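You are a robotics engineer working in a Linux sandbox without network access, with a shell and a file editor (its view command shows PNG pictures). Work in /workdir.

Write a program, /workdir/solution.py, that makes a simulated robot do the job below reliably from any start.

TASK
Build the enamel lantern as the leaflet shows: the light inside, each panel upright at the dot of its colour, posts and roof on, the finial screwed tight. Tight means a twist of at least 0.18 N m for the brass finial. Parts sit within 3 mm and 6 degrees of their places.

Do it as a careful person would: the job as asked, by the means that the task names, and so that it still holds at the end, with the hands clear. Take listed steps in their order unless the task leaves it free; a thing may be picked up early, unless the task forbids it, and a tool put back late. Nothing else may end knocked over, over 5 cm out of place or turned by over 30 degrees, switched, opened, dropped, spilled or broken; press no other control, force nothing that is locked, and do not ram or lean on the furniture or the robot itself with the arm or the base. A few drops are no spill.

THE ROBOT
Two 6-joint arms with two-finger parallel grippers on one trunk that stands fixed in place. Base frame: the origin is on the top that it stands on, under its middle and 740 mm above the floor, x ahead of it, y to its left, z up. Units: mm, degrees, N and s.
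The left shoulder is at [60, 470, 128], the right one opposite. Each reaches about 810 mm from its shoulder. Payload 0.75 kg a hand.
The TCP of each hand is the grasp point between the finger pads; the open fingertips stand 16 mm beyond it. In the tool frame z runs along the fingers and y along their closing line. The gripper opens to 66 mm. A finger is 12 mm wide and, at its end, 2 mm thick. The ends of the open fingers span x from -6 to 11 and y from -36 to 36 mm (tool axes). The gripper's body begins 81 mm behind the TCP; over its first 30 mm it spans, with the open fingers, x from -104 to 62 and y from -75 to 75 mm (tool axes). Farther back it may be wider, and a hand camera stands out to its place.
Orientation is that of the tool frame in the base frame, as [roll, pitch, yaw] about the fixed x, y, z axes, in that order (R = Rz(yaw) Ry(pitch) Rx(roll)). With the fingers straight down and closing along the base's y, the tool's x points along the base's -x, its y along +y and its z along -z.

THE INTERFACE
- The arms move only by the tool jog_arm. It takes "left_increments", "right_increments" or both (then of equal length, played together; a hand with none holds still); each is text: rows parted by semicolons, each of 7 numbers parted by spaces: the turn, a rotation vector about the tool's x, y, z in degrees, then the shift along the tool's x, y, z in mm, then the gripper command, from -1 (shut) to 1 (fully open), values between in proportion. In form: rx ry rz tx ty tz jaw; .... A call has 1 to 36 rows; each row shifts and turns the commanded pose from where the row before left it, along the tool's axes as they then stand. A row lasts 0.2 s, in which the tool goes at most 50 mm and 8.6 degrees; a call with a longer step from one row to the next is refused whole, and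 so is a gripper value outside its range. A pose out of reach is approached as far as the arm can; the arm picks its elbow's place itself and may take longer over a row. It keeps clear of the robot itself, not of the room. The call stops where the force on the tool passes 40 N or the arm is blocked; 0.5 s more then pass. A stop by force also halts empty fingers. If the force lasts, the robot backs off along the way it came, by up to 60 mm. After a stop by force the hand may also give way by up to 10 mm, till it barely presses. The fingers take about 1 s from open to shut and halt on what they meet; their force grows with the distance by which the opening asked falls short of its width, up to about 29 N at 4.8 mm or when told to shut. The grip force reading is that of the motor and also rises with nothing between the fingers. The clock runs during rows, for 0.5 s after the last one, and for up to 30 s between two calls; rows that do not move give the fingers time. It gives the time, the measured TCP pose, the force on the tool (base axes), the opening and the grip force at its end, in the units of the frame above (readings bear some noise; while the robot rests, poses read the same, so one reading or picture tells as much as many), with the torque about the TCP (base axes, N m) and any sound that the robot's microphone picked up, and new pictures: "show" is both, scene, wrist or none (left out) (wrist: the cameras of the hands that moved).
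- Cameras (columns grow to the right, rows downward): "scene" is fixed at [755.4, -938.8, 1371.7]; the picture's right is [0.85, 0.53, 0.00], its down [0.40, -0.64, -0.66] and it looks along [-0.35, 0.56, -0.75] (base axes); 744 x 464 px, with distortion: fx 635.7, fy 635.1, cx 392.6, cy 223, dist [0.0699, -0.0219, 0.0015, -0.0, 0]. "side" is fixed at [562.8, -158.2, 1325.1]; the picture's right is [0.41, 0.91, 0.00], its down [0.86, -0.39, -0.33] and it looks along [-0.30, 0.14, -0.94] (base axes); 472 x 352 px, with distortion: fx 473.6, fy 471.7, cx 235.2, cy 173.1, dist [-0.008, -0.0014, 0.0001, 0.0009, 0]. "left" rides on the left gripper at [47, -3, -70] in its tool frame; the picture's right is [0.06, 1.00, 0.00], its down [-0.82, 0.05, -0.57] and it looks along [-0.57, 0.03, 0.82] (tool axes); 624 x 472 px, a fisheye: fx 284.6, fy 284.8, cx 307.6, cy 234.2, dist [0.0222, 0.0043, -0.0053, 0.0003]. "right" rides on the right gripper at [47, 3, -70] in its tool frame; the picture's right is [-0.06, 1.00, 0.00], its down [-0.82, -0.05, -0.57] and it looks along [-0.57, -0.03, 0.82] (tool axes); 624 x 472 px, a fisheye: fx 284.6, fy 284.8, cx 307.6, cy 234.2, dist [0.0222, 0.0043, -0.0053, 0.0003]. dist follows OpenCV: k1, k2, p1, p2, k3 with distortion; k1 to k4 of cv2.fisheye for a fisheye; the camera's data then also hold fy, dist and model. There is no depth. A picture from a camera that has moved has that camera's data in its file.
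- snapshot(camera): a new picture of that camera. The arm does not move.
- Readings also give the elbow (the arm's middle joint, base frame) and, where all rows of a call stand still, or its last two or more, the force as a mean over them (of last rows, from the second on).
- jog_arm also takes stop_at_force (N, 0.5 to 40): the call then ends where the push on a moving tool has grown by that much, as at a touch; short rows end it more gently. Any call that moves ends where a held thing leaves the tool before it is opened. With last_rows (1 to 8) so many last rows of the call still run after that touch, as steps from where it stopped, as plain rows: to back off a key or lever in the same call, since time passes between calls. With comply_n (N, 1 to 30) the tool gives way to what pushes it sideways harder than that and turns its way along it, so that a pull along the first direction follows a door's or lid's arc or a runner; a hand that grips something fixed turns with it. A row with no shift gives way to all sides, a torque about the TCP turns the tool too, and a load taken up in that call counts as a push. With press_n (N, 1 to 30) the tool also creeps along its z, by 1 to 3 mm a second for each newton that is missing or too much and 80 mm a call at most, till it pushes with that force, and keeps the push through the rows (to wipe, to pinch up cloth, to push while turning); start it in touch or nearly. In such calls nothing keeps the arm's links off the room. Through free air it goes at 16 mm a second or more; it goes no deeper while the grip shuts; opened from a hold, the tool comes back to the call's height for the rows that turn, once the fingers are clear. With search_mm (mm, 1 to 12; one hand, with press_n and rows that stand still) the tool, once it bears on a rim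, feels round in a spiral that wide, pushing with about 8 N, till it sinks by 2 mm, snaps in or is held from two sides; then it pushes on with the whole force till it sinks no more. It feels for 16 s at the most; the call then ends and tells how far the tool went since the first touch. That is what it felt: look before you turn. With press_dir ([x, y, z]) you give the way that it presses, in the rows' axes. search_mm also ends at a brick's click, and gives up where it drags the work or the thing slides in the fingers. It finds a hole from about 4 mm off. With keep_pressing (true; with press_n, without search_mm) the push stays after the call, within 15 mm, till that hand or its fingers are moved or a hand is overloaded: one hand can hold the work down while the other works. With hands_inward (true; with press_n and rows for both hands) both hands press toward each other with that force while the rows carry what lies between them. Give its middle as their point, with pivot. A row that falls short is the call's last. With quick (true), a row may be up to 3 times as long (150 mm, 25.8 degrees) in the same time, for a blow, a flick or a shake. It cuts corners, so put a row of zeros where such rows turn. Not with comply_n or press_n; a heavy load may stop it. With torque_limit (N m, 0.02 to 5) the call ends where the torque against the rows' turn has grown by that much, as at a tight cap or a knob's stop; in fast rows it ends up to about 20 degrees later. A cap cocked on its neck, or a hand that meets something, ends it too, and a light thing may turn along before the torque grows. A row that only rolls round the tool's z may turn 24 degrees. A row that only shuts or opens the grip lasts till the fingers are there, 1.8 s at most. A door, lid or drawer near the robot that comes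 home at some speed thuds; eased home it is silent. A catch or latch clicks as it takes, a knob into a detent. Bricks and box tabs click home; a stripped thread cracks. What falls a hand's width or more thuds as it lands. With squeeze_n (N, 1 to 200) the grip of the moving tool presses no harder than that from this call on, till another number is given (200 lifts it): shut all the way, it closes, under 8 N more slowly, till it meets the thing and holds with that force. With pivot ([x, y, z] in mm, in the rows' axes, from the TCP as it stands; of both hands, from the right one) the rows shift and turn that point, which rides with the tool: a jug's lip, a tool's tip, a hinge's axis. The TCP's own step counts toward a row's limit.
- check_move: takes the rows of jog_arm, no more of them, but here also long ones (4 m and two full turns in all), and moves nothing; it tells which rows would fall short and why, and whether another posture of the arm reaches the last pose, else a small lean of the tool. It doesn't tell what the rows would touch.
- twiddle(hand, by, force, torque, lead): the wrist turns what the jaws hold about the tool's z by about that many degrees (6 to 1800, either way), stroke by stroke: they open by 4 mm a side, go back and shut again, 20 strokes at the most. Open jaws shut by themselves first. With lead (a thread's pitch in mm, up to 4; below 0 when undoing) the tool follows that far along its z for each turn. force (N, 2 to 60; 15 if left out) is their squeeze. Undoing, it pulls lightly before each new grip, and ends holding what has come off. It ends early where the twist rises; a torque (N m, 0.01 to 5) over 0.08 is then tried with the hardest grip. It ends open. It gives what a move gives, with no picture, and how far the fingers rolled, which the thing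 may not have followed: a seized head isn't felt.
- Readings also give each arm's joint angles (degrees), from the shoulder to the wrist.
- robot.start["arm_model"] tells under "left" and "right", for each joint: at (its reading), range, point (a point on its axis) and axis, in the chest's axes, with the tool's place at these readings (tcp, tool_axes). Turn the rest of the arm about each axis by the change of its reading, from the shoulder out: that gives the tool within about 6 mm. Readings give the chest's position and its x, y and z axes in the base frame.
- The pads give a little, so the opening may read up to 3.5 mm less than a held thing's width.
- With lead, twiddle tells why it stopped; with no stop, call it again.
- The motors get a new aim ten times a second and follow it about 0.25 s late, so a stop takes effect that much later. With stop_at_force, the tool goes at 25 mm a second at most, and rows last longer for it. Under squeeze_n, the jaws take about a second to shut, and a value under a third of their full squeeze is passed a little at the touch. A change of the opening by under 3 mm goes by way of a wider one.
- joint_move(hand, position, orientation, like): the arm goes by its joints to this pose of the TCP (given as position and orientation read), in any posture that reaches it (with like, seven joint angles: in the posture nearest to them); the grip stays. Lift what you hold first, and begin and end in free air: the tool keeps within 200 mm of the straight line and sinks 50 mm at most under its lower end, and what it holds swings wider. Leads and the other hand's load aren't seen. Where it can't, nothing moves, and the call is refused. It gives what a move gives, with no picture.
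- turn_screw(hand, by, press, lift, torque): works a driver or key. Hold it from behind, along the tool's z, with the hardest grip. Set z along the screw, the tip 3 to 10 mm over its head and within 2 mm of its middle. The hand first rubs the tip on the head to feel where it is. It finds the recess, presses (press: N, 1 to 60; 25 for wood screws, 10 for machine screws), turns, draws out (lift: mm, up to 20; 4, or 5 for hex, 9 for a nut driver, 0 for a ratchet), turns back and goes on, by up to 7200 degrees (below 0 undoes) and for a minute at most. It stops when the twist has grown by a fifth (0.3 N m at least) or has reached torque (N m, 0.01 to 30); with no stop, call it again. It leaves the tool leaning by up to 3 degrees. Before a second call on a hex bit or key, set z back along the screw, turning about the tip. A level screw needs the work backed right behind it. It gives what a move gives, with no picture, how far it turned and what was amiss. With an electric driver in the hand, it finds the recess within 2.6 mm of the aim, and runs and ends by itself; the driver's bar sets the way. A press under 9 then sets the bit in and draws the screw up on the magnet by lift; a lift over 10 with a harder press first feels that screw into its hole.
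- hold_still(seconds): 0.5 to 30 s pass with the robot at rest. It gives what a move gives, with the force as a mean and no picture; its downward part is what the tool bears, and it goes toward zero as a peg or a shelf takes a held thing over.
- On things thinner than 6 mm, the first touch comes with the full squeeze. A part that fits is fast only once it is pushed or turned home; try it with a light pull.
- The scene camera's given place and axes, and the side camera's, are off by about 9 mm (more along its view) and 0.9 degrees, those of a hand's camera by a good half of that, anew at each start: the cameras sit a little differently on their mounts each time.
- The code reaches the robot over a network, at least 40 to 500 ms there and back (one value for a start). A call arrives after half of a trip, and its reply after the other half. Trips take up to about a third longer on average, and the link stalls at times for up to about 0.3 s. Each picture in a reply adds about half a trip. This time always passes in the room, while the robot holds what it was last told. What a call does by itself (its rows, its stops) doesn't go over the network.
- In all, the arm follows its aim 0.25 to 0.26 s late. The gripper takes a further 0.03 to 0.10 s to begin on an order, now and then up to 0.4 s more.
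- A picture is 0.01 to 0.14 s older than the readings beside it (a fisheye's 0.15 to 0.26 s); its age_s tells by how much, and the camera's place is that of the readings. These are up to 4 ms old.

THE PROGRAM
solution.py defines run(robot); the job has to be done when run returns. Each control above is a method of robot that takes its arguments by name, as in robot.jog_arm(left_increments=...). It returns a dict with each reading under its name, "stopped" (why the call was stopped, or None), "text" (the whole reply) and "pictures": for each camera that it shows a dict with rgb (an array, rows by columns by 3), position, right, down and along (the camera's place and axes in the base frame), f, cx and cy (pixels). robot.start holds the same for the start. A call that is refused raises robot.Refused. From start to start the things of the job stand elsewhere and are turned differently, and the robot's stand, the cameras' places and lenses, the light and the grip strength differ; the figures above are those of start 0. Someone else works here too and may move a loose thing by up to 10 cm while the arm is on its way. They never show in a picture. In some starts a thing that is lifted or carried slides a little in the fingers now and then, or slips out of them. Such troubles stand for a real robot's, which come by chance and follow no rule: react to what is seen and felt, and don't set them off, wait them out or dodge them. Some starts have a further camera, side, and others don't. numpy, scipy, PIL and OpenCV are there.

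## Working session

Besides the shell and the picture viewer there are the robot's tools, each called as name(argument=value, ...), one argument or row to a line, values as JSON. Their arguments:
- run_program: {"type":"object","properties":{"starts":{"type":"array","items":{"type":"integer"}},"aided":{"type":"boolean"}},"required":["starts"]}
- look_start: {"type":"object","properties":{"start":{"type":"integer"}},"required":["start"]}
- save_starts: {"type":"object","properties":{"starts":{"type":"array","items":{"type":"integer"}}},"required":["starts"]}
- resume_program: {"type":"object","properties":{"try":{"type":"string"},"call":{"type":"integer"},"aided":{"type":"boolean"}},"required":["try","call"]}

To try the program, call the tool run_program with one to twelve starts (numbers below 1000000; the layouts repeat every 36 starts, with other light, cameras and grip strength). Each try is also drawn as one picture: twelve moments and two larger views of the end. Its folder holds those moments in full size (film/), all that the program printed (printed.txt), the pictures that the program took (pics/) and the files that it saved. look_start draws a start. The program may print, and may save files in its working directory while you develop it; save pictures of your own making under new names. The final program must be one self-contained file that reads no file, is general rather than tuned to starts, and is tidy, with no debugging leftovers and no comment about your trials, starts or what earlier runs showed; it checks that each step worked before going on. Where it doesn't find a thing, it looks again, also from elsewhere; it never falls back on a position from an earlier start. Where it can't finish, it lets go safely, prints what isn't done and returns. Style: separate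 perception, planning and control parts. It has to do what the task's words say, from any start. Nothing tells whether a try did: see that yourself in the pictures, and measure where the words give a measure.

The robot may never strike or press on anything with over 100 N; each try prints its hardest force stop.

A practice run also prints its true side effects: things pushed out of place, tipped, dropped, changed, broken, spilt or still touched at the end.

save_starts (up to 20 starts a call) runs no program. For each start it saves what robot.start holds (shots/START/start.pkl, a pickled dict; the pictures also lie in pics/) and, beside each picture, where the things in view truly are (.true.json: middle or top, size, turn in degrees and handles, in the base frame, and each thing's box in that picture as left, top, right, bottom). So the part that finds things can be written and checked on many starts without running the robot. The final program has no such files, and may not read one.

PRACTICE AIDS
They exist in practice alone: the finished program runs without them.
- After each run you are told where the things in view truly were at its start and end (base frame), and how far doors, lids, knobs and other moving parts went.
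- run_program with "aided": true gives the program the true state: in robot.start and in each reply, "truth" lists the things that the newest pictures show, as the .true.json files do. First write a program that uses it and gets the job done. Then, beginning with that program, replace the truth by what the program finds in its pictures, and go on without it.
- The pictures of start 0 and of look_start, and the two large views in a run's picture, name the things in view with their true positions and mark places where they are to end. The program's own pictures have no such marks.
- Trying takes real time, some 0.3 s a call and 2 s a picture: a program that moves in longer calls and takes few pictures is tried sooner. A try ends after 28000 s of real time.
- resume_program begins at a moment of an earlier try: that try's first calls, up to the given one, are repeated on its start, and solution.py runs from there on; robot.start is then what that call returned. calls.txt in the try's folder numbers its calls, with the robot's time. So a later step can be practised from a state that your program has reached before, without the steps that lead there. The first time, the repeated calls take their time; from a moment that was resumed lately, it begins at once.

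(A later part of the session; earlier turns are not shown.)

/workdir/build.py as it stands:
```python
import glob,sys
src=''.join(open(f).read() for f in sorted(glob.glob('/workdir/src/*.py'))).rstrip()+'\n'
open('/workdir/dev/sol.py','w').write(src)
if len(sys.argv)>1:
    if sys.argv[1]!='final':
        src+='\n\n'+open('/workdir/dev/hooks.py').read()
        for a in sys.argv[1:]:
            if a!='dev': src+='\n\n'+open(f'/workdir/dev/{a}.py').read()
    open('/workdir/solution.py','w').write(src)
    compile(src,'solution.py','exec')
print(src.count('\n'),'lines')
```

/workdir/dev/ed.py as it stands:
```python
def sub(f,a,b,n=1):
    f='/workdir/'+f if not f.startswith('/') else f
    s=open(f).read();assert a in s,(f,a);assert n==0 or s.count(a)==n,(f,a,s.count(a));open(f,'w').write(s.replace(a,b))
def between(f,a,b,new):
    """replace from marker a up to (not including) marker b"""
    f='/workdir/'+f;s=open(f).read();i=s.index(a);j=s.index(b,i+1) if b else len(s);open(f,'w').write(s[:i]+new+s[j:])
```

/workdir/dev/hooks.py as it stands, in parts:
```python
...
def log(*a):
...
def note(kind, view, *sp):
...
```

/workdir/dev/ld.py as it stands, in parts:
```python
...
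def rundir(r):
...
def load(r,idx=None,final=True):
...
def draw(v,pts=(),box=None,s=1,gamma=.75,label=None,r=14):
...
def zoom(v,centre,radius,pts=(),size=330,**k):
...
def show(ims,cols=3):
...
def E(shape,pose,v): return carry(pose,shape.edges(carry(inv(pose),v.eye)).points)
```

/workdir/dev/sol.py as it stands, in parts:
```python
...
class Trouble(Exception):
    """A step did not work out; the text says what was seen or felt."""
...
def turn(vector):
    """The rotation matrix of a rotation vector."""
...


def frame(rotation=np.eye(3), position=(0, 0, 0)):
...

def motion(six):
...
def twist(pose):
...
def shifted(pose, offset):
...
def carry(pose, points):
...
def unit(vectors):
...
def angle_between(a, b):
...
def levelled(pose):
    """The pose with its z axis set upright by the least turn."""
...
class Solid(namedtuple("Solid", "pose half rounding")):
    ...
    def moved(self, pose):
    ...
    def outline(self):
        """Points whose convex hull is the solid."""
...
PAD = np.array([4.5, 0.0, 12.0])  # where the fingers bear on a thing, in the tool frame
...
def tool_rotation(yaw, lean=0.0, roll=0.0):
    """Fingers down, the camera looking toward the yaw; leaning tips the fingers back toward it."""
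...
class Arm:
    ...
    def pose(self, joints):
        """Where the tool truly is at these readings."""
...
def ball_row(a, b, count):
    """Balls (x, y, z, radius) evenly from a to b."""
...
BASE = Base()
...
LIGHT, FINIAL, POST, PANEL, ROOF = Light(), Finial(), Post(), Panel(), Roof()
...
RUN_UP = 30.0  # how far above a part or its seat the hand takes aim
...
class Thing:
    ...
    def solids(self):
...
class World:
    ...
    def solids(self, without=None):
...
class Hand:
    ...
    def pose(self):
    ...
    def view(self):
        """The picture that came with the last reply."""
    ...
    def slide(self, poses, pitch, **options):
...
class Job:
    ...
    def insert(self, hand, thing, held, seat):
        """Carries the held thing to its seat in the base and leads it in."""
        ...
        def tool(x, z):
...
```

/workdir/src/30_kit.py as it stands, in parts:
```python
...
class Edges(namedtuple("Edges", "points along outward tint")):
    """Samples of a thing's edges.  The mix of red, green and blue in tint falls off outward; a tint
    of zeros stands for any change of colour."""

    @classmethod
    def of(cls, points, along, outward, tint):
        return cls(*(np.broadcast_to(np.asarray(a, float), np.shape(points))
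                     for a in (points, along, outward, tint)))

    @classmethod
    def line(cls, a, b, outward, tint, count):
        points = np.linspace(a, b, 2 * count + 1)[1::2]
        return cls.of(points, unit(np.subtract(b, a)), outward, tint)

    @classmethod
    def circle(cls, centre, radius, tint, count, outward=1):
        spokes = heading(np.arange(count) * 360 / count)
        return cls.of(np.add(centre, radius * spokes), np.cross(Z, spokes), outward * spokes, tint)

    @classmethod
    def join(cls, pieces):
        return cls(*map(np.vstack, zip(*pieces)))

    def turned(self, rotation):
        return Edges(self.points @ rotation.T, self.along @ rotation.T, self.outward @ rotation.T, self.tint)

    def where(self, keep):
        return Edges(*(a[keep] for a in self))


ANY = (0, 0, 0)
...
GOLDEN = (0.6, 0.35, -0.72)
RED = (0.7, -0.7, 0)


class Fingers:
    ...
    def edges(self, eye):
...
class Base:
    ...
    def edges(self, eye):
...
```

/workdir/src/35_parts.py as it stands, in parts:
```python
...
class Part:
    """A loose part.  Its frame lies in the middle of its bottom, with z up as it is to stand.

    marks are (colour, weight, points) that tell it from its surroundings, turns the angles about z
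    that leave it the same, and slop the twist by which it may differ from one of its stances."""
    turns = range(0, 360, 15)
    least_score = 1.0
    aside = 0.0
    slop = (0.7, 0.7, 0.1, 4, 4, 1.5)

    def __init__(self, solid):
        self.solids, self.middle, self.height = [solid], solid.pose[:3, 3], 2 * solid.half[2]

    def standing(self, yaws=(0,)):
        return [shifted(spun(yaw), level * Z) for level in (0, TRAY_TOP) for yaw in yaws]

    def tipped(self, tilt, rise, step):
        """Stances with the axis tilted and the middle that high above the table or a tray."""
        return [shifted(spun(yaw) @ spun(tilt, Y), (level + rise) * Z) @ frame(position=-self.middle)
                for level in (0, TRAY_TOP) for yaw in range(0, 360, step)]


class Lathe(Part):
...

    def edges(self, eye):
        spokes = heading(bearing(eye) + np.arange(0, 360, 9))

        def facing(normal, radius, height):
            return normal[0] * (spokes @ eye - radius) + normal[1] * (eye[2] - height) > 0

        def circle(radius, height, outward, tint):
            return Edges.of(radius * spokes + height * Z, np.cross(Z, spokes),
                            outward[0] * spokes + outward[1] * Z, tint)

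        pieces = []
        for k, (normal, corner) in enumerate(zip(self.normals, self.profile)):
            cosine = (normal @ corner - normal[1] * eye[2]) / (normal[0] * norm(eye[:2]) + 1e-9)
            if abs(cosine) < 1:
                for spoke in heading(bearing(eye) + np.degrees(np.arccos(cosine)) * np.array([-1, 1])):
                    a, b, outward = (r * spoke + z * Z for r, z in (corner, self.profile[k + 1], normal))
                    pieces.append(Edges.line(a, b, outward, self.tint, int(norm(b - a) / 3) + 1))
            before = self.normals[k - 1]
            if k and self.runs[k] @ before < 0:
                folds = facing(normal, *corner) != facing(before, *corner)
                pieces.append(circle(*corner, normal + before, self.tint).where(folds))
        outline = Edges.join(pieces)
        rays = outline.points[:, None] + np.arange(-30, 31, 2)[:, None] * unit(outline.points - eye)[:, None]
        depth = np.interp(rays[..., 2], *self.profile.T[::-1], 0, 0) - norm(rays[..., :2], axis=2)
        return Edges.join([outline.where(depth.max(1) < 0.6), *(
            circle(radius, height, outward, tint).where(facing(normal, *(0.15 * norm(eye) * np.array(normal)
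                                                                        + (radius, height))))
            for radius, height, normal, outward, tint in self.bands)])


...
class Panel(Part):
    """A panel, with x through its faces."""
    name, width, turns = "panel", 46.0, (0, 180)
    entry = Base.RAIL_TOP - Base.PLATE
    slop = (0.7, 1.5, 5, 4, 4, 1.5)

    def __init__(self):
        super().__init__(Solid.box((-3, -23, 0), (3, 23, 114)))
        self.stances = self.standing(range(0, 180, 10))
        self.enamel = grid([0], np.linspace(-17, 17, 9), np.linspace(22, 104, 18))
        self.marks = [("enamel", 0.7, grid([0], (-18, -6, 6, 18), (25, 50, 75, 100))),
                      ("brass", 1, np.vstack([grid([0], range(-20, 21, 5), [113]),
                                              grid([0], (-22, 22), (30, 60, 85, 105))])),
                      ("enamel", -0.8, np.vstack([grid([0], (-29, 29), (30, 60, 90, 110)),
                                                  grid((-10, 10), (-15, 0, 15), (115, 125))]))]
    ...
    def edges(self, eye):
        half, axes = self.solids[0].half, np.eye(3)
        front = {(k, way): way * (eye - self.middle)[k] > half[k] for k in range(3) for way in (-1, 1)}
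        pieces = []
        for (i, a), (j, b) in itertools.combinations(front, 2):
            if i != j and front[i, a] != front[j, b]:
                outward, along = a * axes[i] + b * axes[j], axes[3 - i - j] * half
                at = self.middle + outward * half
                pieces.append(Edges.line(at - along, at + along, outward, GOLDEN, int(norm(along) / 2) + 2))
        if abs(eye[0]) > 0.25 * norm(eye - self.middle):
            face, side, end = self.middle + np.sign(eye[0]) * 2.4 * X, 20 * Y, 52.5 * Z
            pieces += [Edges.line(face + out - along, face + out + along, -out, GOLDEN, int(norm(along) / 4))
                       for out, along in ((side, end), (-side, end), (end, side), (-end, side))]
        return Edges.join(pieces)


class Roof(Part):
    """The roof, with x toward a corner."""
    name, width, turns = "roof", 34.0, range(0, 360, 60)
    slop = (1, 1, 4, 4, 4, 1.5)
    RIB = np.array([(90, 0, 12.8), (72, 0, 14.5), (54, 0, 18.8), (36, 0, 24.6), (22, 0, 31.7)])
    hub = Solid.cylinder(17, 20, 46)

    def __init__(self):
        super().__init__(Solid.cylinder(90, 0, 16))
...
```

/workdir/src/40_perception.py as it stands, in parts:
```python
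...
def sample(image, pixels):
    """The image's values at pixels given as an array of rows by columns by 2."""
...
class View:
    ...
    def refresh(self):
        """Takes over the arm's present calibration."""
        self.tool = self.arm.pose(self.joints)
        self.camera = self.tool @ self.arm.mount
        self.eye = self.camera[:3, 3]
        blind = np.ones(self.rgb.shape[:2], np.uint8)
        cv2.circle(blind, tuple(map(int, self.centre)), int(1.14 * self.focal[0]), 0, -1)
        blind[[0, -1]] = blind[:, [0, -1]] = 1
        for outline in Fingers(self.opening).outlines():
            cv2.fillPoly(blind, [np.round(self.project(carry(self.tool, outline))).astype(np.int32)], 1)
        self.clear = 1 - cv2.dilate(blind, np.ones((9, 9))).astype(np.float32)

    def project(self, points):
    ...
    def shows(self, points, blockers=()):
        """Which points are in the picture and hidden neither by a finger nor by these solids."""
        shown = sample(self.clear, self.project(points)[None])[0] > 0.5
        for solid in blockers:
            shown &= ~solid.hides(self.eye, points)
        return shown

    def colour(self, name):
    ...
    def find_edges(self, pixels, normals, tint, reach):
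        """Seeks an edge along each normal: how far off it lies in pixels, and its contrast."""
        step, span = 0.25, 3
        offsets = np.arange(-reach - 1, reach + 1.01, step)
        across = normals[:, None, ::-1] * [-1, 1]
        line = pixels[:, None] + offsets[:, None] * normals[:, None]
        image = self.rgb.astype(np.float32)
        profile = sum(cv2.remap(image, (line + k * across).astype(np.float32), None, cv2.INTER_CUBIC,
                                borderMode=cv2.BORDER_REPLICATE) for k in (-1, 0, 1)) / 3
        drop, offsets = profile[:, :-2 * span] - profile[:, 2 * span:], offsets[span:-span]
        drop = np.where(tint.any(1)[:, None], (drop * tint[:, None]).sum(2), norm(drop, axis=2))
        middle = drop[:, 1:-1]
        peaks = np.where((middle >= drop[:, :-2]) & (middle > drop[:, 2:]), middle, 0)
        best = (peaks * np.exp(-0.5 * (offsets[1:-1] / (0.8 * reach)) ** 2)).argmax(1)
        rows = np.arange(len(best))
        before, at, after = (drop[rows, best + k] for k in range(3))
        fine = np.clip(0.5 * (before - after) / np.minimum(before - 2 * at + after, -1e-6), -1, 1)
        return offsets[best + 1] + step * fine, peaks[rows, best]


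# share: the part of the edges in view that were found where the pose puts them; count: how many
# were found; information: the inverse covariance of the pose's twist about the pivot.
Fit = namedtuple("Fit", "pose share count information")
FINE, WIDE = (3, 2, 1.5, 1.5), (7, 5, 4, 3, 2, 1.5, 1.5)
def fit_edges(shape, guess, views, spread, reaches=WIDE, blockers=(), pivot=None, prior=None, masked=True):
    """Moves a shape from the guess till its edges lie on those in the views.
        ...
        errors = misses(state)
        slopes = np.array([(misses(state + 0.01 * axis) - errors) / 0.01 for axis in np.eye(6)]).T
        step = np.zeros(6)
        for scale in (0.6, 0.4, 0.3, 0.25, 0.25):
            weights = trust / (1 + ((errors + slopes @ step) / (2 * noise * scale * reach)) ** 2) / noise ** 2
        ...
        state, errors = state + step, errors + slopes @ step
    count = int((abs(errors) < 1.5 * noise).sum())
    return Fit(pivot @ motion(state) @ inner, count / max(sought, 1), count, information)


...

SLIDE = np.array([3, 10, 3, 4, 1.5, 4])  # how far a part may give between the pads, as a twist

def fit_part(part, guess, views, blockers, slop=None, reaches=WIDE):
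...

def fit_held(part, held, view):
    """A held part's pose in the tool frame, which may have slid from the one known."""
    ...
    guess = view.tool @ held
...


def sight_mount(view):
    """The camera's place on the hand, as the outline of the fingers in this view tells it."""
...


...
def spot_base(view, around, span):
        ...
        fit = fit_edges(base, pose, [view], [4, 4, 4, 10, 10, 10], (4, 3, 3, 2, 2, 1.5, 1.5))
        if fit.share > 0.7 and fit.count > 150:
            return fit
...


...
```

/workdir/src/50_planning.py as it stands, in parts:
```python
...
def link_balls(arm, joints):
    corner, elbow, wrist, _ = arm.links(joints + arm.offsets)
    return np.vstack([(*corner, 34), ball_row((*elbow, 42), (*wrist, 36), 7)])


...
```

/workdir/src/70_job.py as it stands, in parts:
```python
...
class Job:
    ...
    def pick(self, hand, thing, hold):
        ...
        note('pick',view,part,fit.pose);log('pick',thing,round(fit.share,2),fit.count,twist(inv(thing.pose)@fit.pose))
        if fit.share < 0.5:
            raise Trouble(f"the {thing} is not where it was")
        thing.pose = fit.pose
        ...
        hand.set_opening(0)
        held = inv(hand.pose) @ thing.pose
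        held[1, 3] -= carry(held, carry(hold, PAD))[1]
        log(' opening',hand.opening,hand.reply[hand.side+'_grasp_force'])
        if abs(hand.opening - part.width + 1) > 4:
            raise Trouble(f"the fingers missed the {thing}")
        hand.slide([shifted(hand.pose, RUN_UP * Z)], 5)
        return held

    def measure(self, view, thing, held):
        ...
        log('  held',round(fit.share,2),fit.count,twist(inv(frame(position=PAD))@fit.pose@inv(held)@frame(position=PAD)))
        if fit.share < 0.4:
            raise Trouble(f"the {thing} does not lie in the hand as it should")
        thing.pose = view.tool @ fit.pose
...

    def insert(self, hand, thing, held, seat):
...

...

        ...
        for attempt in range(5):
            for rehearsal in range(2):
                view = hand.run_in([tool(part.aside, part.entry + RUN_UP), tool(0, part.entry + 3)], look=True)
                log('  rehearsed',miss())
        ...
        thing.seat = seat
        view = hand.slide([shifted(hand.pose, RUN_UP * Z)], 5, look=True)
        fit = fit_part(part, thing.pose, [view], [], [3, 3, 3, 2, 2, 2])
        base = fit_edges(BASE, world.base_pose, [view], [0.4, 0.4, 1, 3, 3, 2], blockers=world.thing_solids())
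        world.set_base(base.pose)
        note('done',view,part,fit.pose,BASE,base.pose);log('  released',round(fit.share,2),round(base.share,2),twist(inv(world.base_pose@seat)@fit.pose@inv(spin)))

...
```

```bash
cd /workdir; tail -12 runs/011_start0/log.txt; cat runs/011_start4/log.txt
```

```text
[24 t85 v22] STOPPED stopped in row 15 (left hand): the arm was blocked (upper arm on something outside); the commanded pose is now the measured one
[24 t85 v22] EXC 6, in look_over
    return [hand.travel(router, joints, look=True) for joints in tour(hand.joints, postures)]
            ~~~~~~~~~~~^^^^^^^^^^^^^^^^^^^^^^^^^^^
  File "solution.py", line 1258, in travel
    return self.play([joints for leg in legs for joints in self.paced(leg, speed)] or [goal], look=look)
           ~~~~~~~~~^^^^^^^^^^^^^^^^^^^^^^^^^^^^^^^^^^^^^^^^^^^^^^^^^^^^^^^^^^^^^^^^^^^^^^^^^^^^^^^^^^^^
  File "solution.py", line 1242, in play
    raise Trouble(f"the {self.side} arm stopped: {self.reply['stopped']}")
<run_path>.Trouble: the left arm stopped: stopped in row 15 (left hand): the arm was blocked (upper arm on something outside); the commanded pose is now the measured one

[24 t85 v22] END real 86
[27 t107 v25] cal [1.18 0.68 0.96 0.83 1.03 0.92 1.05 0.71 1.05 0.59 1.1  0.9 ] [ -0.    -0.     4.63 278.77 -10.87  -0.  ]
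[27 t107 v25] yellow panel [  45.2 -280.3   64.7] [ 0.02 -0.01  1.  ]
[27 t107 v25] yellow panel [ 120.91 -281.43   65.58] [0.02 0.   1.  ]
[27 t107 v25] blue panel [  46.36 -187.94   65.33] [ 0.02 -0.01  1.  ]
[27 t107 v25] teal panel [ 123.54 -189.35   65.26] [-0.02 -0.01  1.  ]
[27 t107 v25] blue panel [ 195.45 -280.54   65.42] [ 0.03 -0.01  1.  ]
[27 t107 v25] teal panel [ 196.9  -189.7    65.19] [ 0.02 -0.01  1.  ]
[27 t107 v25] post [ 98.46 254.74  62.68] [ 0.01 -0.01  1.  ]
[27 t107 v25] post [ 97.29 194.36  62.42] [0.01 0.01 1.  ]
[27 t107 v25] post [ 43.12 195.59  62.97] [ 0.01 -0.01  1.  ]
[27 t107 v25] post [ 99.12 314.92  62.93] [ 0.01 -0.    1.  ]
[27 t107 v25] post [ 43.47 255.32  62.51] [0.01 0.   1.  ]
[27 t107 v25] post [ 44.31 315.3   62.73] [0.01 0.   1.  ]
[27 t107 v25] roof [264.81 277.63  19.37] [ 0. -0.  1.]
[27 t107 v25] light [ 291.91 -365.79   18.24] [-0. -0.  1.]
[27 t107 v25] finial [ 294.58 -163.69   28.87] [-0.04 -0.1   0.99]
[30 t141 v28] inspect light [ 291.75 -365.58   18.53] [ 0. -0.  1.]
[30 t141 v28] plans [np.float64(2.85)]
[31 t148 v29] pick light 0.95 97 [-0.39 -0.17 -0.    0.36 -0.08  0.71]
[32 t153 v29]  at grasp [ 0.19 -0.12 -0.24  0.16  1.58 -0.48]
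[33 t154 v29]  opening 38.0 33.3
[34 t156 v29]  insert light 2.34 [ 83.13  30.95  93.57 -56.74  56.13 -69.8 ]
[35 t163 v30]   held 0.9 81 [-0.04 -0.63 -0.04 -0.09  0.02 -0.8 ]
[35 t163 v30]   base 0.95 252 [-0.01 -0.48  0.05 -0.06  0.38 -0.05]
[36 t169 v31]   rehearsed [  0.08   0.06  -0.03  -0.68   0.18 172.82]
[36 t169 v31]   held 0.91 82 [ 0.23  0.02  0.25  0.01 -0.09  0.06]
[36 t169 v31]   base 0.97 236 [-0.03 -0.15 -0.17  0.07 -0.15  0.48]
[36 t169 v31]   seen [  0.45   0.19   0.14  -0.19   0.42 172.31]
[37 t176 v32]   rehearsed [  0.09  -0.2   -0.13   0.72  -0.59 172.67]
[37 t176 v32]   held 0.88 80 [-0.13  0.01 -0.13  0.01  0.05  0.  ]
[37 t176 v32]   base 0.94 236 [-0.07 -0.12  0.18  0.12 -0.1  -0.15]
[37 t176 v32]   seen [ -0.02  -0.08  -0.31   1.02  -0.84 172.82]
[38 t183 v33]   tried [ -0.09  -0.24  -0.07   0.74  -0.52 160.99] [0.6, 0.4, 3.4]
[38 t183 v33]   held 0.9 81 [-0.05 -0.06 -0.05 -0.01  0.03  0.12]
[38 t183 v33]   base 0.96 215 [ 0.01 -0.02 -0.06 -0.08 -0.21 -0.07]
[38 t183 v33]   seen [ -0.17  -0.15  -0.01   0.95  -0.33 160.97]
[40 t193 v34]   home [ 0.12 -0.49 -0.    0.88  0.58  0.77] [-3.6, -1.7, 6.8]
[40 t193 v34]   held 0.61 55 [ 0.23 -1.44  0.24  0.14  0.   -0.58]
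[40 t193 v34]   base 0.7 219 [ 0.12  0.9  -0.03 -0.43  0.5   0.35]
[40 t193 v34]   seen [0.32 0.06 0.03 0.21 0.23 0.94]
[42 t198 v35]   released 0.67 0.74 [-0.1  -0.26  0.04  0.76 -0.06  0.36]
[42 t198 v35] plans [np.float64(1.66), np.float64(1.62)]
[43 t206 v36] pick yellow panel 0.75 69 [ 0.58 -1.56  0.29  3.81  1.9  -5.71]
[44 t211 v36]  at grasp [ 0.45  0.36 -0.02 -0.36  2.25  1.13]
[45 t213 v36]  opening 44.9 33.2
[46 t215 v36]  insert yellow panel 0.77 [  66.21   31.54   63.9    -9.98   69.62 -146.88]
[47 t224 v37]   held 0.86 64 [ 0.28  0.62 -0.1  -2.39 -0.04  6.01]
[47 t224 v37]   base 0.91 289 [-0.02 -0.09  0.07  0.18 -0.41 -1.02]
[48 t230 v38]   rehearsed [ 0.05 -0.02  0.38 -0.66  0.83 14.24]
[48 t230 v38]   held 0.97 72 [ 0.06  0.25 -0.03 -0.55 -0.06  1.12]
[48 t230 v38]   base 0.89 294 [-0.03 -0.04  0.07  0.29  0.02  0.35]
[48 t230 v38]   seen [ 0.15 -0.26  0.36 -0.67  1.02 12.65]
[49 t237 v39]   rehearsed [ 0.25  0.04  0.13 -0.68  0.96 16.16]
[49 t237 v39]   held 0.97 72 [ 0.01 -0.02 -0.37 -0.04 -0.23  0.26]
[49 t237 v39]   base 0.88 291 [ 0.01  0.02 -0.03 -0.05  0.04 -0.14]
[49 t237 v39]   seen [ 0.15  0.05  0.52 -0.68  0.99 16.05]
[50 t244 v40]   tried [-0.    0.07 -0.52 -0.31  0.1   0.63] [2.9, 5.5, 0.8]
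[50 t244 v40]   held 0.95 70 [-0.09 -0.07  0.28  0.26  0.14 -0.75]
[50 t244 v40]   base 0.87 270 [ 0.07  0.01 -0.13 -0.48  0.1  -0.1 ]
[50 t244 v40]   seen [-0.09  0.17 -0.68 -0.01 -0.24  1.5 ]
[51 t247 v41]   home [-0.08  0.06 -0.24 -0.98  0.94 -4.39] [4.9, 10.4, 0.3]
[51 t247 v41]   held 0.93 69 [ 0.04 -0.08 -0.14 -0.01 -0.08  0.2 ]
[51 t247 v41]   base 0.84 261 [-0.03  0.01  0.11  0.35 -0.05  0.28]
[51 t247 v41]   seen [-0.06  0.11 -0.19 -1.37  1.13 -4.85]
[53 t251 v42]   released 0.64 0.84 [ 0.86  0.47 -0.5  -1.91  1.14 -9.48]
[53 t251 v42] plans [np.float64(4.08), np.float64(3.86)]
[54 t259 v43] pick blue panel 0.34 31 [ 0.09  1.43 -0.1  -3.23  0.72 -1.05]
[54 t259 v43] EXC ile "solution.py", line 1506, in run
    job.build()
    ~~~~~~~~~^^
  File "solution.py", line 1499, in build
    self.install(right, [panel for panel in world.loose(PANEL) if panel.colour == world.dots[k]], BASE.slot(k))
    ~~~~~~~~~~~~^^^^^^^^^^^^^^^^^^^^^^^^^^^^^^^^^^^^^^^^^^^^^^^^^^^^^^^^^^^^^^^^^^^^^^^^^^^^^^^^^^^^^^^^^^^^^^^
  File "solution.py", line 1490, in install
    self.insert(hand, things[best], self.pick(hand, things[best], plans[best][1]), seat)
                                    ~~~~~~~~~^^^^^^^^^^^^^^^^^^^^^^^^^^^^^^^^^^^^
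  File "solution.py", line 1410, in pick
    raise Trouble(f"the {thing} is not where it was")
<run_path>.Trouble: the blue panel is not where it was

[54 t259 v43] END real 288
```

```bash
cd /workdir/dev; cat > nv.py <<'E'
from ld import *
import sys,os
SH={p.name:p for p in(BASE,LIGHT,FINIAL,POST,PANEL,ROOF)}
def notes(r,i):
    f=rundir(r)+f'/v/{i}.note';return [(SH[n],p) for n,p in pickle.load(open(f,'rb'))] if os.path.exists(f) else []
def one(r,i,mode='',size=440):
    v=load(r,[i],final=False)[0][i];N=notes(r,i)
    pts=[(E(s,p,v),(0,255,255) if s is BASE else (255,0,255)) for s,p in N] if 'n' not in mode else []
    if 'f' in mode or not N: return draw(v,pts,s=size/472,r=12)
    s,p=N[0];u=v.project(carry(p,s.solids[0].moved(np.eye(4)).outline()));lo,hi=u.min(0),u.max(0);h=max((hi-lo).max()*.58,45)
    if 'b' in mode: lo=hi=v.project(p[:3,3]);h=45
    c=(lo+hi)/2;return draw(v,pts,(c[0]-h,c[1]-h,2*h,2*h),size/(2*h),r=16)
if __name__=='__main__':
    r=sys.argv[1];ims=[];size=440;cols=4
    for a in sys.argv[2:]:
        if a.startswith('s='): size=int(a[2:]);continue
        if a.startswith('c='): cols=int(a[2:]);continue
        if '_' in a: r=a;continue
        ims.append(one(r,int(a.rstrip('fnb')),a.lstrip('0123456789'),size))
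    show(ims,min(cols,len(ims)))
E
python3 nv.py 011_start4 36 37 40 43 34f c=5 s=380; tail -1 ../runs/011_start0/replies.txt | cut -c1-900
```

```text
24 jog_arm {'quick': True, 'show': 'wrist'} t: 84.7 | left_position: [168.3, 373.5, 247.5] | left_orientation: [-176.7, 18.5, 126.6] | left_force: [-1.2, 0.1, -4.5] | left_ft_torque: [0.01, -0.06, -0.01] | left_opening: 66.1 | left_grasp_force: 0.1 | left_joint angles: [25.9, -52.3, 0.0, 127.2, 11.4, 90.0, -26.6] | left_elbow: [-119.4, 560.1, 355.0] | right_position: [299.9, -434.5, 255.0] | right_orientation: [178.1, 0.1, -120.5] | right_force: [-0.4, -0.5, -0.4] | right_ft_torque: [-0.02, -0.06, -0.02] | right_opening: 65.8 | right_grasp_force: 0.1 | right_joint angles: [7.4, -20.9, 0.0, 106.1, 1.2, 96.2, -52.0] | right_elbow: [8.0, -475.2, 428.4] | left joints allow a turn about the tool's z of: [150.0, -200.0] | the left upper arm leant on something, up to 26 N | chest position: [0.1, 0.1, 127.8] | chest axes: [[1.0, 0.0001, 0.0], [-0.0001, 1.0, 0.0], [0.0, 0.0, 1.0]] | stops so far:
```

View /workdir/pics/m.png

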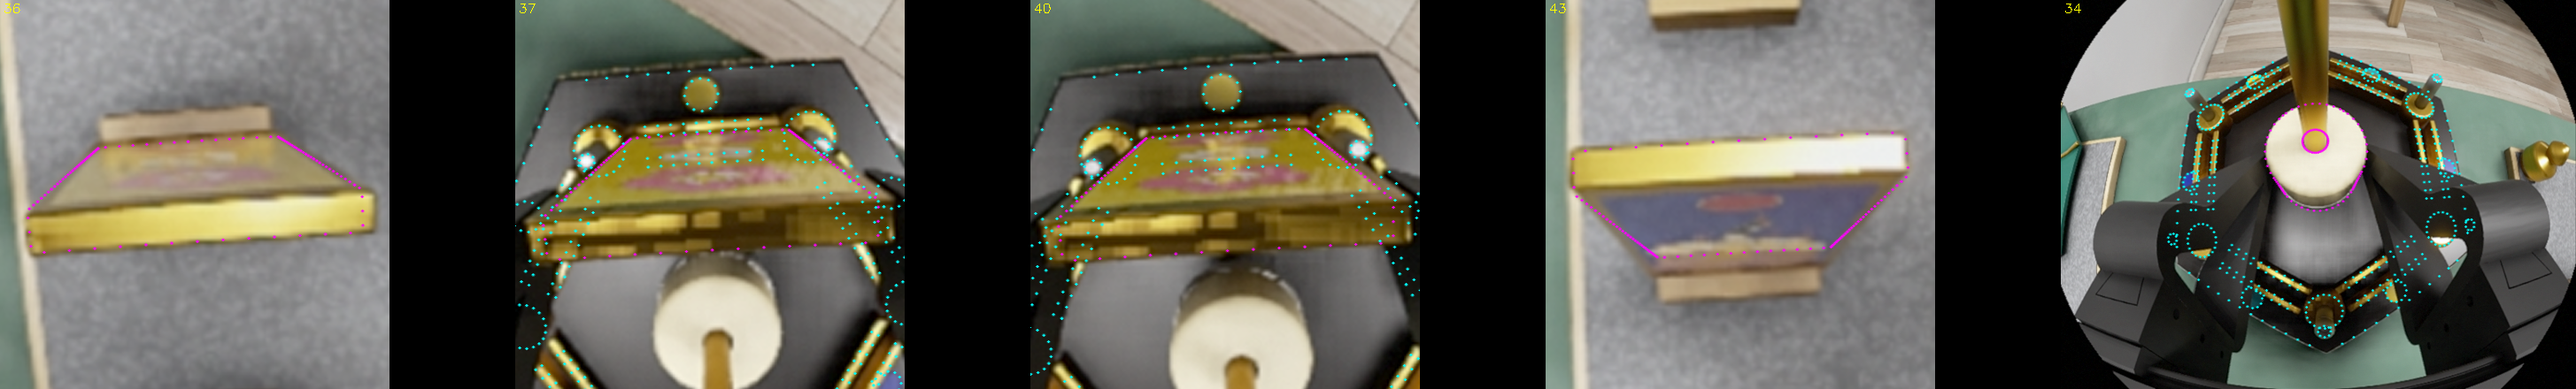

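```bash
cd /workdir; ls runs/011_start0/film; python3 -c "
import cv2,glob
f=sorted(glob.glob('runs/011_start0/film/*'));im=cv2.imread([x for x in f if 'end' not in x][-1]);print(im.shape,f[-1]);cv2.imwrite('pics/m.png',im)"; grep -c . runs/011_start0/replies.txt; grep -o "left_joint angles[^|]*" runs/011_start0/replies.txt | tail -4
```

```text
00_0s.png
01_7s.png
02_14s.png
03_29s.png
04_35s.png
05_41s.png
06_48s.png
07_56s.png
08_64s.png
09_78s.png
10_85s.png
11_85s.png
(400, 640, 3) runs/011_start0/film/11_85s.png
24
left_joint angles: [82.8, 6.0, 0.0, 76.8, 7.6, 114.6, 114.9] 
left_joint angles: [91.6, -4.7, 0.0, 95.3, -17.1, 98.9, 120.3] 
left_joint angles: [35.1, 13.8, 0.0, 68.0, 24.0, 117.3, 99.0] 
left_joint angles: [25.9, -52.3, 0.0, 127.2, 11.4, 90.0, -26.6] 
```

View /workdir/pics/m.png

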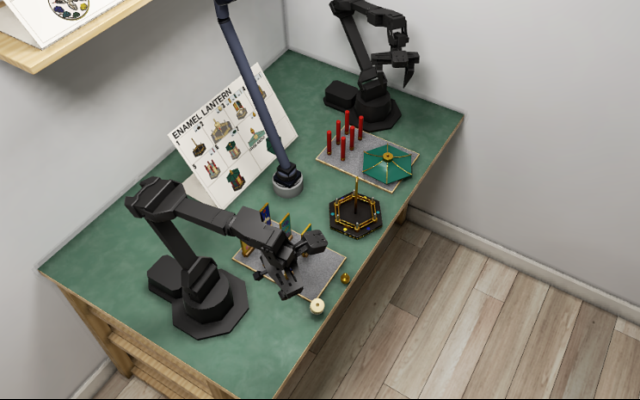

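```bash
cd /workdir; cat > /tmp/e.py <<'E'
import sys;sys.path.insert(0,'/workdir/dev')
from ed import *
f='src/40_perception.py'
sub(f,"drop = np.where(tint.any(1)[:, None], (drop * tint[:, None]).sum(2), norm(drop, axis=2))","drop = (drop * tint[:, None]).sum(2) + np.maximum(1 - norm(tint, axis=1), 0)[:, None] * norm(drop, axis=2)")
sub(f,'''        blind[[0, -1]] = blind[:, [0, -1]] = 1
''','''        blind[[0, -1]] = blind[:, [0, -1]] = 1
        self.field = 1 - cv2.dilate(blind, np.ones((9, 9))).astype(np.float32)
''')
sub(f,'''        shown = sample(self.clear, self.project(points)[None])[0] > 0.5
''','''        pixels = self.project(points)[None]
        between = abs((points - self.tool[:3, 3]) @ self.tool[:3, 1]) < self.opening / 2 + 2
        shown = np.where(between, sample(self.field, pixels)[0], sample(self.clear, pixels)[0]) > 0.5
''')
f='src/30_kit.py'
sub(f,'''    """Samples of a thing's edges.  The mix of red, green and blue in tint falls off outward; a tint
    of zeros stands for any change of colour."""''','''    """Samples of a thing's edges.  The mix of red, green and blue in tint falls off outward; the
    shorter the tint, the more any other change of colour counts too."""''')
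sub(f,'''RED = (0.7, -0.7, 0)
''','''GLOSSY = (0.2, 0.12, -0.24)
RED = (0.45, -0.45, 0)
''')
f='src/35_parts.py'
sub(f,'''            if i != j and front[i, a] != front[j, b]:
''','''            rim = front[i, a] != front[j, b]
            if i != j and (rim or (j, b) == (2, 1) and front[i, a]):
''')
sub(f,"outward, GOLDEN, int(norm(along) / 2) + 2))","outward, GLOSSY if rim else ANY,\n                                         int(norm(along) / 3) + 4))")
f='src/50_planning.py'
sub(f,'''    return np.vstack([(*corner, 34), ball_row((*elbow, 42), (*wrist, 36), 7)])
''','''    across = 28 * unit(np.cross(Z, wrist - arm.shoulder))
    return np.vstack([*((*(at + side), 32) for at in (corner, elbow) for side in (across, -across)),
                      ball_row((*elbow, 42), (*wrist, 36), 7)])
''')
E
python3 /tmp/e.py; python3 build.py; cd dev; cat > t27.py <<'E'
from nv import *
r='011_start4';V,_=load(r,range(36,44),final=False);rng=np.random.default_rng(0);ims=[]
for i,g in((36,(121,-281.4,10)),(43,(195.4,-280.5,10))):
    P=notes(r,i)[0][1];P=levelled(P);P[:3,3]=g;out=[]
    for k in range(12):
        f=fit_part(PANEL,P@motion(rng.normal(size=6)*[.3,.3,2,2,2,1]),[V[i]],[],reaches=(12,9,*WIDE));out.append(np.r_[twist(inv(P)@f.pose),f.share])
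    print(np.array(out)[np.argsort(np.array(out)[:,-1])][[0,2,4,6,9,11]])
    ims.append(zoom(V[i],carry(f.pose,(0,0,90)),35,[(E(PANEL,f.pose,V[i]),(255,0,255))]))
for i in range(37,42):
    v=V[i];H=inv(v.tool)@notes(r,i)[0][1];f=fit_held(PANEL,H,v);f=fit_held(PANEL,f.pose,v);print(i,twist(inv(frame(tool_rotation(0,0)))@f.pose),f.share,f.count,np.sqrt(np.diag(inv(f.information))),carry(f.pose,(0,0,114)))
    if i in(37,41): ims.append(zoom(v,carry(v.tool@f.pose,(0,0,90)),35,[(E(PANEL,v.tool@f.pose,v),(255,0,255))]))
show(ims,4)
E
python3 t27.py
```

```text
1514 lines
[[ 0.4  -0.77 -0.24  3.03  1.84 -2.77  0.72]
 [ 0.62 -0.47  0.43  2.88  1.65 -5.84  0.84]
 [ 0.59 -0.49  0.38  2.89  1.63 -5.66  0.84]
 [ 0.64 -0.46  0.42  2.88  1.68 -5.9   0.84]
 [ 0.6  -0.46  0.44  2.88  1.62 -5.91  0.84]
 [ 0.62 -0.49  0.33  2.89  1.68 -5.63  0.85]]
[[ 0.09 -0.12 -0.18  0.92 -0.23 -2.34  0.85]
 [ 0.1  -0.14 -0.47  0.97 -0.31 -1.82  0.97]
 [ 0.12 -0.14 -0.47  0.97 -0.28 -1.87  0.97]
 [ 0.1  -0.15 -0.49  0.97 -0.32 -1.93  0.97]
 [ 0.11 -0.15 -0.49  0.97 -0.31 -1.93  0.97]
 [ 0.1  -0.14 -0.48  0.96 -0.32 -1.93  0.97]]
37 [  -0.83  -15.36   -0.15   21.75   -1.51 -109.49] 0.8202247191011236 73 [0.13 0.06 0.14 0.08 0.05 0.18] [ 8.45  0.17 -0.42]
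38 [  -0.86  -15.26   -0.56   25.01   -0.42 -119.14] 0.8089887640449438 72 [0.13 0.06 0.19 0.17 0.12 0.4 ] [4.98 1.42 9.17]
39 [  -0.84  -15.26   -0.18   21.58   -1.53 -109.64] 0.8089887640449438 72 [0.13 0.06 0.15 0.09 0.06 0.18] [ 8.42  0.17 -0.33]
40 [   0.    -14.98   -0.13   26.24   -0.13 -122.89] 0.8202247191011236 73 [0.14 0.07 0.21 0.19 0.16 0.43] [ 3.22 -0.1  12.76]
41 [  -0.83  -15.47   -0.53   24.76   -0.22 -117.55] 0.8426966292134831 75 [0.13 0.06 0.16 0.13 0.09 0.31] [5.65 1.56 7.7 ]
```

View /workdir/pics/m.png

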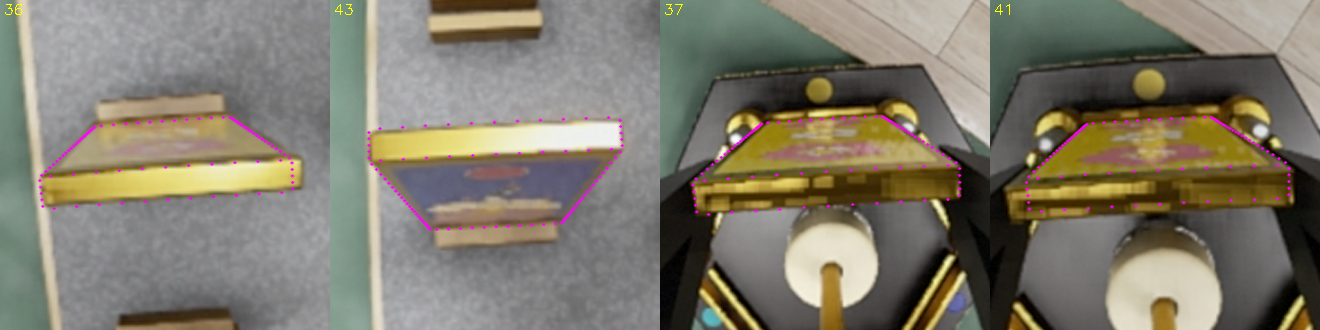

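```bash
cd /workdir/dev; cat > t28.py <<'E'
from nv import *
r='011_start4';V,_=load(r,range(36,44),final=False);ims=[]
for i in (36,41,42,43):
    P=notes(r,i)[0][1];v=V[i];u=v.project(carry(P,(0,0,92)));w=190 if i==41 else 135
    ims.append(draw(v,[],(u[0]-w/2,u[1]-w/4.4,w,w/2.2),800/w,gamma=.6))
show(ims,2)
E
python3 t28.py
```

```text
(no output)
```

View /workdir/pics/m.png

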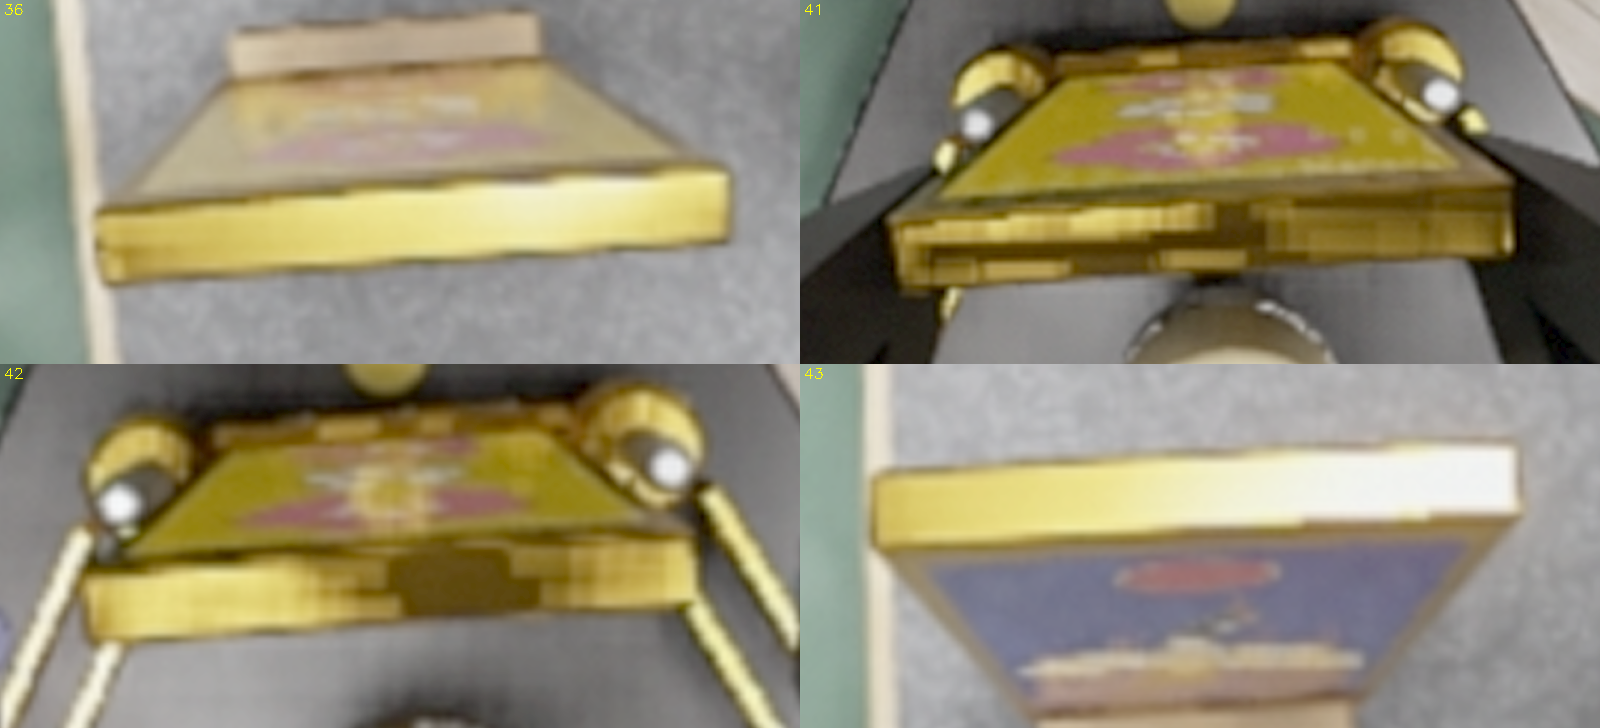

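```bash
cd /workdir; cat > /tmp/e.py <<'E'
import sys;sys.path.insert(0,'/workdir/dev')
from ed import *
f='src/35_parts.py'
between(f,'''    def edges(self, eye):
        half, axes''','class Roof','''    def edges(self, eye):
        """At a grazing angle the brass frame mirrors its background, so only the enamel's edge counts."""
        half, axes = self.solids[0].half, np.eye(3)
        slant = abs(eye[0]) / norm(eye - self.middle)
        front = {(k, way): way * (eye - self.middle)[k] > half[k] for k in range(3) for way in (-1, 1)}
        plain = {face: shown and (face[0] or slant > 0.35) for face, shown in front.items()}
        pieces = []
        for (i, a), (j, b) in itertools.combinations(front, 2):
            rim = front[i, a] != front[j, b]
            if i != j and (plain[i, a] or plain[j, b]) and (rim or j == 2):
                outward, along = a * axes[i] + b * axes[j], axes[3 - i - j] * half
                at = self.middle + outward * half
                pieces.append(Edges.line(at - along, at + along, outward, GLOSSY if rim else ANY,
                                         int(norm(along) / 4) + 6))
        if slant > 0.06:
            face, side, end = self.middle + np.sign(eye[0]) * self.FACE * X, self.ENAMEL[0] * Y, self.ENAMEL[1] * Z
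            pieces += [Edges.line(face + out - along, face + out + along, out, ANY, int(norm(along) / 3) + 2)
                       for out, along in [(side, end), (-side, end), (-end, side), (end, side)][:3 + (slant > 0.35)]]
        return Edges.join(pieces)


''')
sub(f,'''    slop = (0.7, 1.5, 5, 4, 4, 1.5)
''','''    slop = (0.7, 1.5, 5, 4, 4, 1.5)
    FACE, ENAMEL = 2.6, (20.0, 52.5)
''')
sub('dev/t27.py',"f=fit_held(PANEL,H,v);","H=H0=H if i==37 else H0;f=fit_held(PANEL,H,v);")
E
python3 /tmp/e.py; python3 build.py; cd dev; python3 t27.py
```

```text
1518 lines
[[-0.15  0.3   0.78 -0.34  0.88 -1.48  0.9 ]
 [-0.2   0.3   0.85 -0.34  0.78 -1.48  0.9 ]
 [-0.19  0.3   0.84 -0.34  0.8  -1.44  0.91]
 [-0.14  0.29  0.8  -0.34  0.89 -1.32  0.91]
 [-0.14  0.3   0.8  -0.34  0.89 -1.43  0.91]
 [-0.21  0.31  0.87 -0.34  0.77 -1.53  0.93]]
[[-1.99 -0.13 -0.25  1.83 -4.37 -1.85  0.62]
 [-1.35 -0.14 -0.43  1.81 -3.14 -2.09  0.66]
 [-1.26 -0.13 -0.19  1.81 -2.96 -2.11  0.69]
 [-1.21 -0.14 -0.31  1.79 -2.86 -2.23  0.69]
 [ 0.84 -0.09 -0.42  1.85  1.01 -1.78  0.78]
 [ 0.32 -0.08 -0.33  1.85  0.02 -1.77  0.88]]
37 [  -0.01  -14.77   -0.18   19.76    0.01 -110.1 ] 0.8 64 [0.13 0.06 0.17 0.08 0.05 0.19] [ 9.3   0.07 -0.13]
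38 [  -0.01  -14.56   -0.22   19.45    0.   -110.34] 0.8 64 [0.14 0.07 0.18 0.08 0.05 0.19] [9.21 0.07 0.  ]
39 [  -0.16  -14.44   -0.05   19.28   -0.26 -110.37] 0.7625 61 [0.16 0.08 0.19 0.08 0.05 0.18] [ 9.16  0.08 -0.02]
40 [  -1.55  -13.49    1.14   17.9    -2.57 -110.63] 0.8 64 [0.13 0.07 0.18 0.09 0.05 0.17] [ 8.71  0.22 -0.19]
41 [  -0.04  -14.78   -0.11   19.78   -0.05 -110.16] 0.7875 63 [0.14 0.07 0.17 0.08 0.05 0.19] [ 9.31  0.07 -0.07]
```

```bash
cd /workdir; cat > /tmp/e.py <<'E'
import sys;sys.path.insert(0,'/workdir/dev')
from ed import *
f='src/40_perception.py'
between(f,'def fit_held(','def sight_mount','''def squared(part, held):
    """A part's pose in the tool frame as the shut fingers leave it: centred and flat on the pads."""
    pads = carry(inv(held), PAD)
    across = held[:3, 1] if part is PANEL else unit(Y - held[1, 2] * held[:3, 2])
    across = across * np.sign(across[1])
    rotation = turn(unit(np.cross(across, Y)) * angle_between(across, Y)) @ held[:3, :3]
    position = PAD - rotation @ pads
    return frame(rotation, position * [1, 0, 1])


def fit_held(part, held, view):
    """A held part's pose in the tool frame, which may have slid from the one known."""
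    pads = view.tool @ frame(position=PAD)
    prior = view.tool @ squared(part, held)

    def best_of(pose, slides, reaches):
        return max((fit_edges(part, pads @ motion(slide) @ inv(pads) @ pose, [view], SLIDE, reaches,
                              pivot=pads, prior=prior) for slide in slides), key=lambda fit: fit.support)

    def refined(pose):
        return best_of(pose, [(0, tilt, 0, 0, 0, 0) for tilt in np.arange(-3, 3.1, 0.6)], (2, 1.5, 1.5))

    fit = refined(best_of(prior, [np.zeros(6)], WIDE).pose)
    if fit.share < 0.7:
        slides = [(0, tilt, 0, x, 0, z) for tilt in range(-15, 16, 5) for x in (-3, 0, 3) for z in (-4, 0, 4)]
        fit = max(fit, refined(best_of(prior, slides, WIDE).pose), key=lambda other: other.support)
    return fit._replace(pose=inv(view.tool) @ fit.pose)


''')
sub(f,'SLIDE = np.array([3, 10, 3, 4, 1.5, 4])','SLIDE = np.array([0.3, 8, 0.3, 4, 0.3, 4])')
sub(f,'''# share: the part of the edges in view that were found where the pose puts them; count: how many
# were found; information: the inverse covariance of the pose's twist about the pivot.
Fit = namedtuple("Fit", "pose share count information")''','''# share: the part of the edges in view that were found where the pose puts them; support: their
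# number, weighed by how sharp and how near they are; information: the inverse covariance of the
# pose's twist about the pivot.
Fit = namedtuple("Fit", "pose share support information")''')
sub(f,'''    count = int((abs(errors) < 1.5 * noise).sum())
    return Fit(pivot @ motion(state) @ inner, count / max(sought, 1), count, information)''','''    support = trust @ np.exp(-0.5 * (errors / noise) ** 2)
    return Fit(pivot @ motion(state) @ inner, (abs(errors) < 1.5 * noise).sum() / sought, support, information)''')
sub(f,'fit.count > 150','fit.support > 110')
f='src/35_parts.py'
sub(f,"plain = {face: shown and (face[0] or slant > 0.35) for face, shown in front.items()}\n        ","")
sub(f,"if i != j and (plain[i, a] or plain[j, b]) and (rim or j == 2):","if i != j and (rim and (slant > 0.35 or (j, b) != (2, -1)) or (j, b) == (2, 1) and front[i, a]):")
sub(f,"slop = (0.7, 1.5, 5, 4, 4, 1.5)","slop = (0.2, 1, 5, 4, 4, 1.5)")
sub(f,"slop = (0.7, 0.7, 0.1, 4, 4, 1.5)","slop = (0.3, 0.3, 0.1, 4, 4, 1.5)")
sub('src/70_job.py','.count','.support',0)
sub('dev/t27.py','.count','.support',0)
sub('src/70_job.py','''        held = inv(hand.pose) @ thing.pose
        held[1, 3] -= carry(held, carry(hold, PAD))[1]
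''','''        held = squared(part, inv(hand.pose) @ thing.pose)
''')
E
python3 /tmp/e.py; python3 build.py; cd dev; time python3 t27.py
```

```text
1533 lines
[[-0.12  0.81  0.68 -0.4   0.94 -1.75  0.57]
 [-0.17  0.82  0.68 -0.4   0.86 -1.81  0.57]
 [-0.27  0.84  0.61 -0.42  0.67 -1.91  0.58]
 [ 0.18  0.83  0.55 -0.32  1.52 -2.04  0.59]
 [ 0.49  0.8   0.42 -0.25  2.1  -2.22  0.65]
 [ 0.45  0.81  0.46 -0.27  2.01 -2.16  0.67]]
[[-0.38 -0.52 -0.82  1.69 -1.25 -2.23  0.65]
 [-0.12 -0.5  -0.55  1.61 -0.74 -2.12  0.72]
 [-0.18 -0.51 -0.58  1.62 -0.85 -2.2   0.72]
 [ 0.2  -0.53 -0.37  1.66 -0.15 -2.16  0.74]
 [ 0.08 -0.51 -0.45  1.61 -0.38 -2.22  0.75]
 [ 0.08 -0.48 -0.46  1.55 -0.37 -2.19  0.75]]
37 [  -0.04  -14.82   -0.03   19.83   -0.03 -110.08] 0.625 68.25800459037798 [0.11 0.06 0.14 0.08 0.05 0.18] [ 9.33  0.07 -0.13]
38 [   0.08  -14.52   -0.07   19.35    0.18 -110.33] 0.7 68.96887808709151 [0.12 0.06 0.14 0.08 0.05 0.18] [ 9.24  0.04 -0.03]
39 [   0.21  -15.15    0.07   20.41    0.46 -109.81] 0.6583333333333333 66.13082390283003 [0.12 0.06 0.14 0.08 0.05 0.19] [ 9.39  0.04 -0.22]
40 [  -0.09  -14.64   -0.11   19.52   -0.12 -110.19] 0.7166666666666667 70.26427679039622 [0.11 0.06 0.14 0.08 0.05 0.18] [ 9.29  0.08 -0.11]
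41 [  -0.06  -14.86   -0.06   19.91   -0.06 -110.1 ] 0.6666666666666666 67.00806816914618 [0.11 0.07 0.13 0.08 0.05 0.19] [ 9.33  0.07 -0.09]
real	0m6.531s
user	0m6.628s
sys	0m0.060s
```

```bash
cd /workdir; cat > /tmp/e.py <<'E'
import sys;sys.path.insert(0,'/workdir/dev')
from ed import *
f='src/70_job.py'
sub(f,'''        hand.slide([shifted(hand.pose, RUN_UP * Z)], 5)
        return held
''','''        view = hand.slide([shifted(hand.pose, RUN_UP * Z)], 5, look=True)
        fit = fit_held(part, held, view)
        note('lift',view,part,view.tool@fit.pose);log('  lifted',round(fit.share,2),fit.support,fit.pose[:3,3]-held[:3,3],carry(fit.pose,part.height*Z)-carry(held,part.height*Z))
        return fit.pose
''')
sub(f,"log('  held',round(fit.share,2),fit.support,twist(inv(frame(position=PAD))@fit.pose@inv(held)@frame(position=PAD)))","log('  held',round(fit.share,2),fit.support,fit.pose[:3,3],carry(fit.pose,thing.part.height*Z))")
sub(f,"range(2):\n                view = hand.run_in","range(1):\n                view = hand.run_in")
sub(f,"if fit.share < 0.5:\n            raise Trouble(f\"the {thing} is not","if fit.share < 0.4:\n            raise Trouble(f\"the {thing} is not")
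E
python3 /tmp/e.py; python3 build.py dev
```

```text
1577 lines
```

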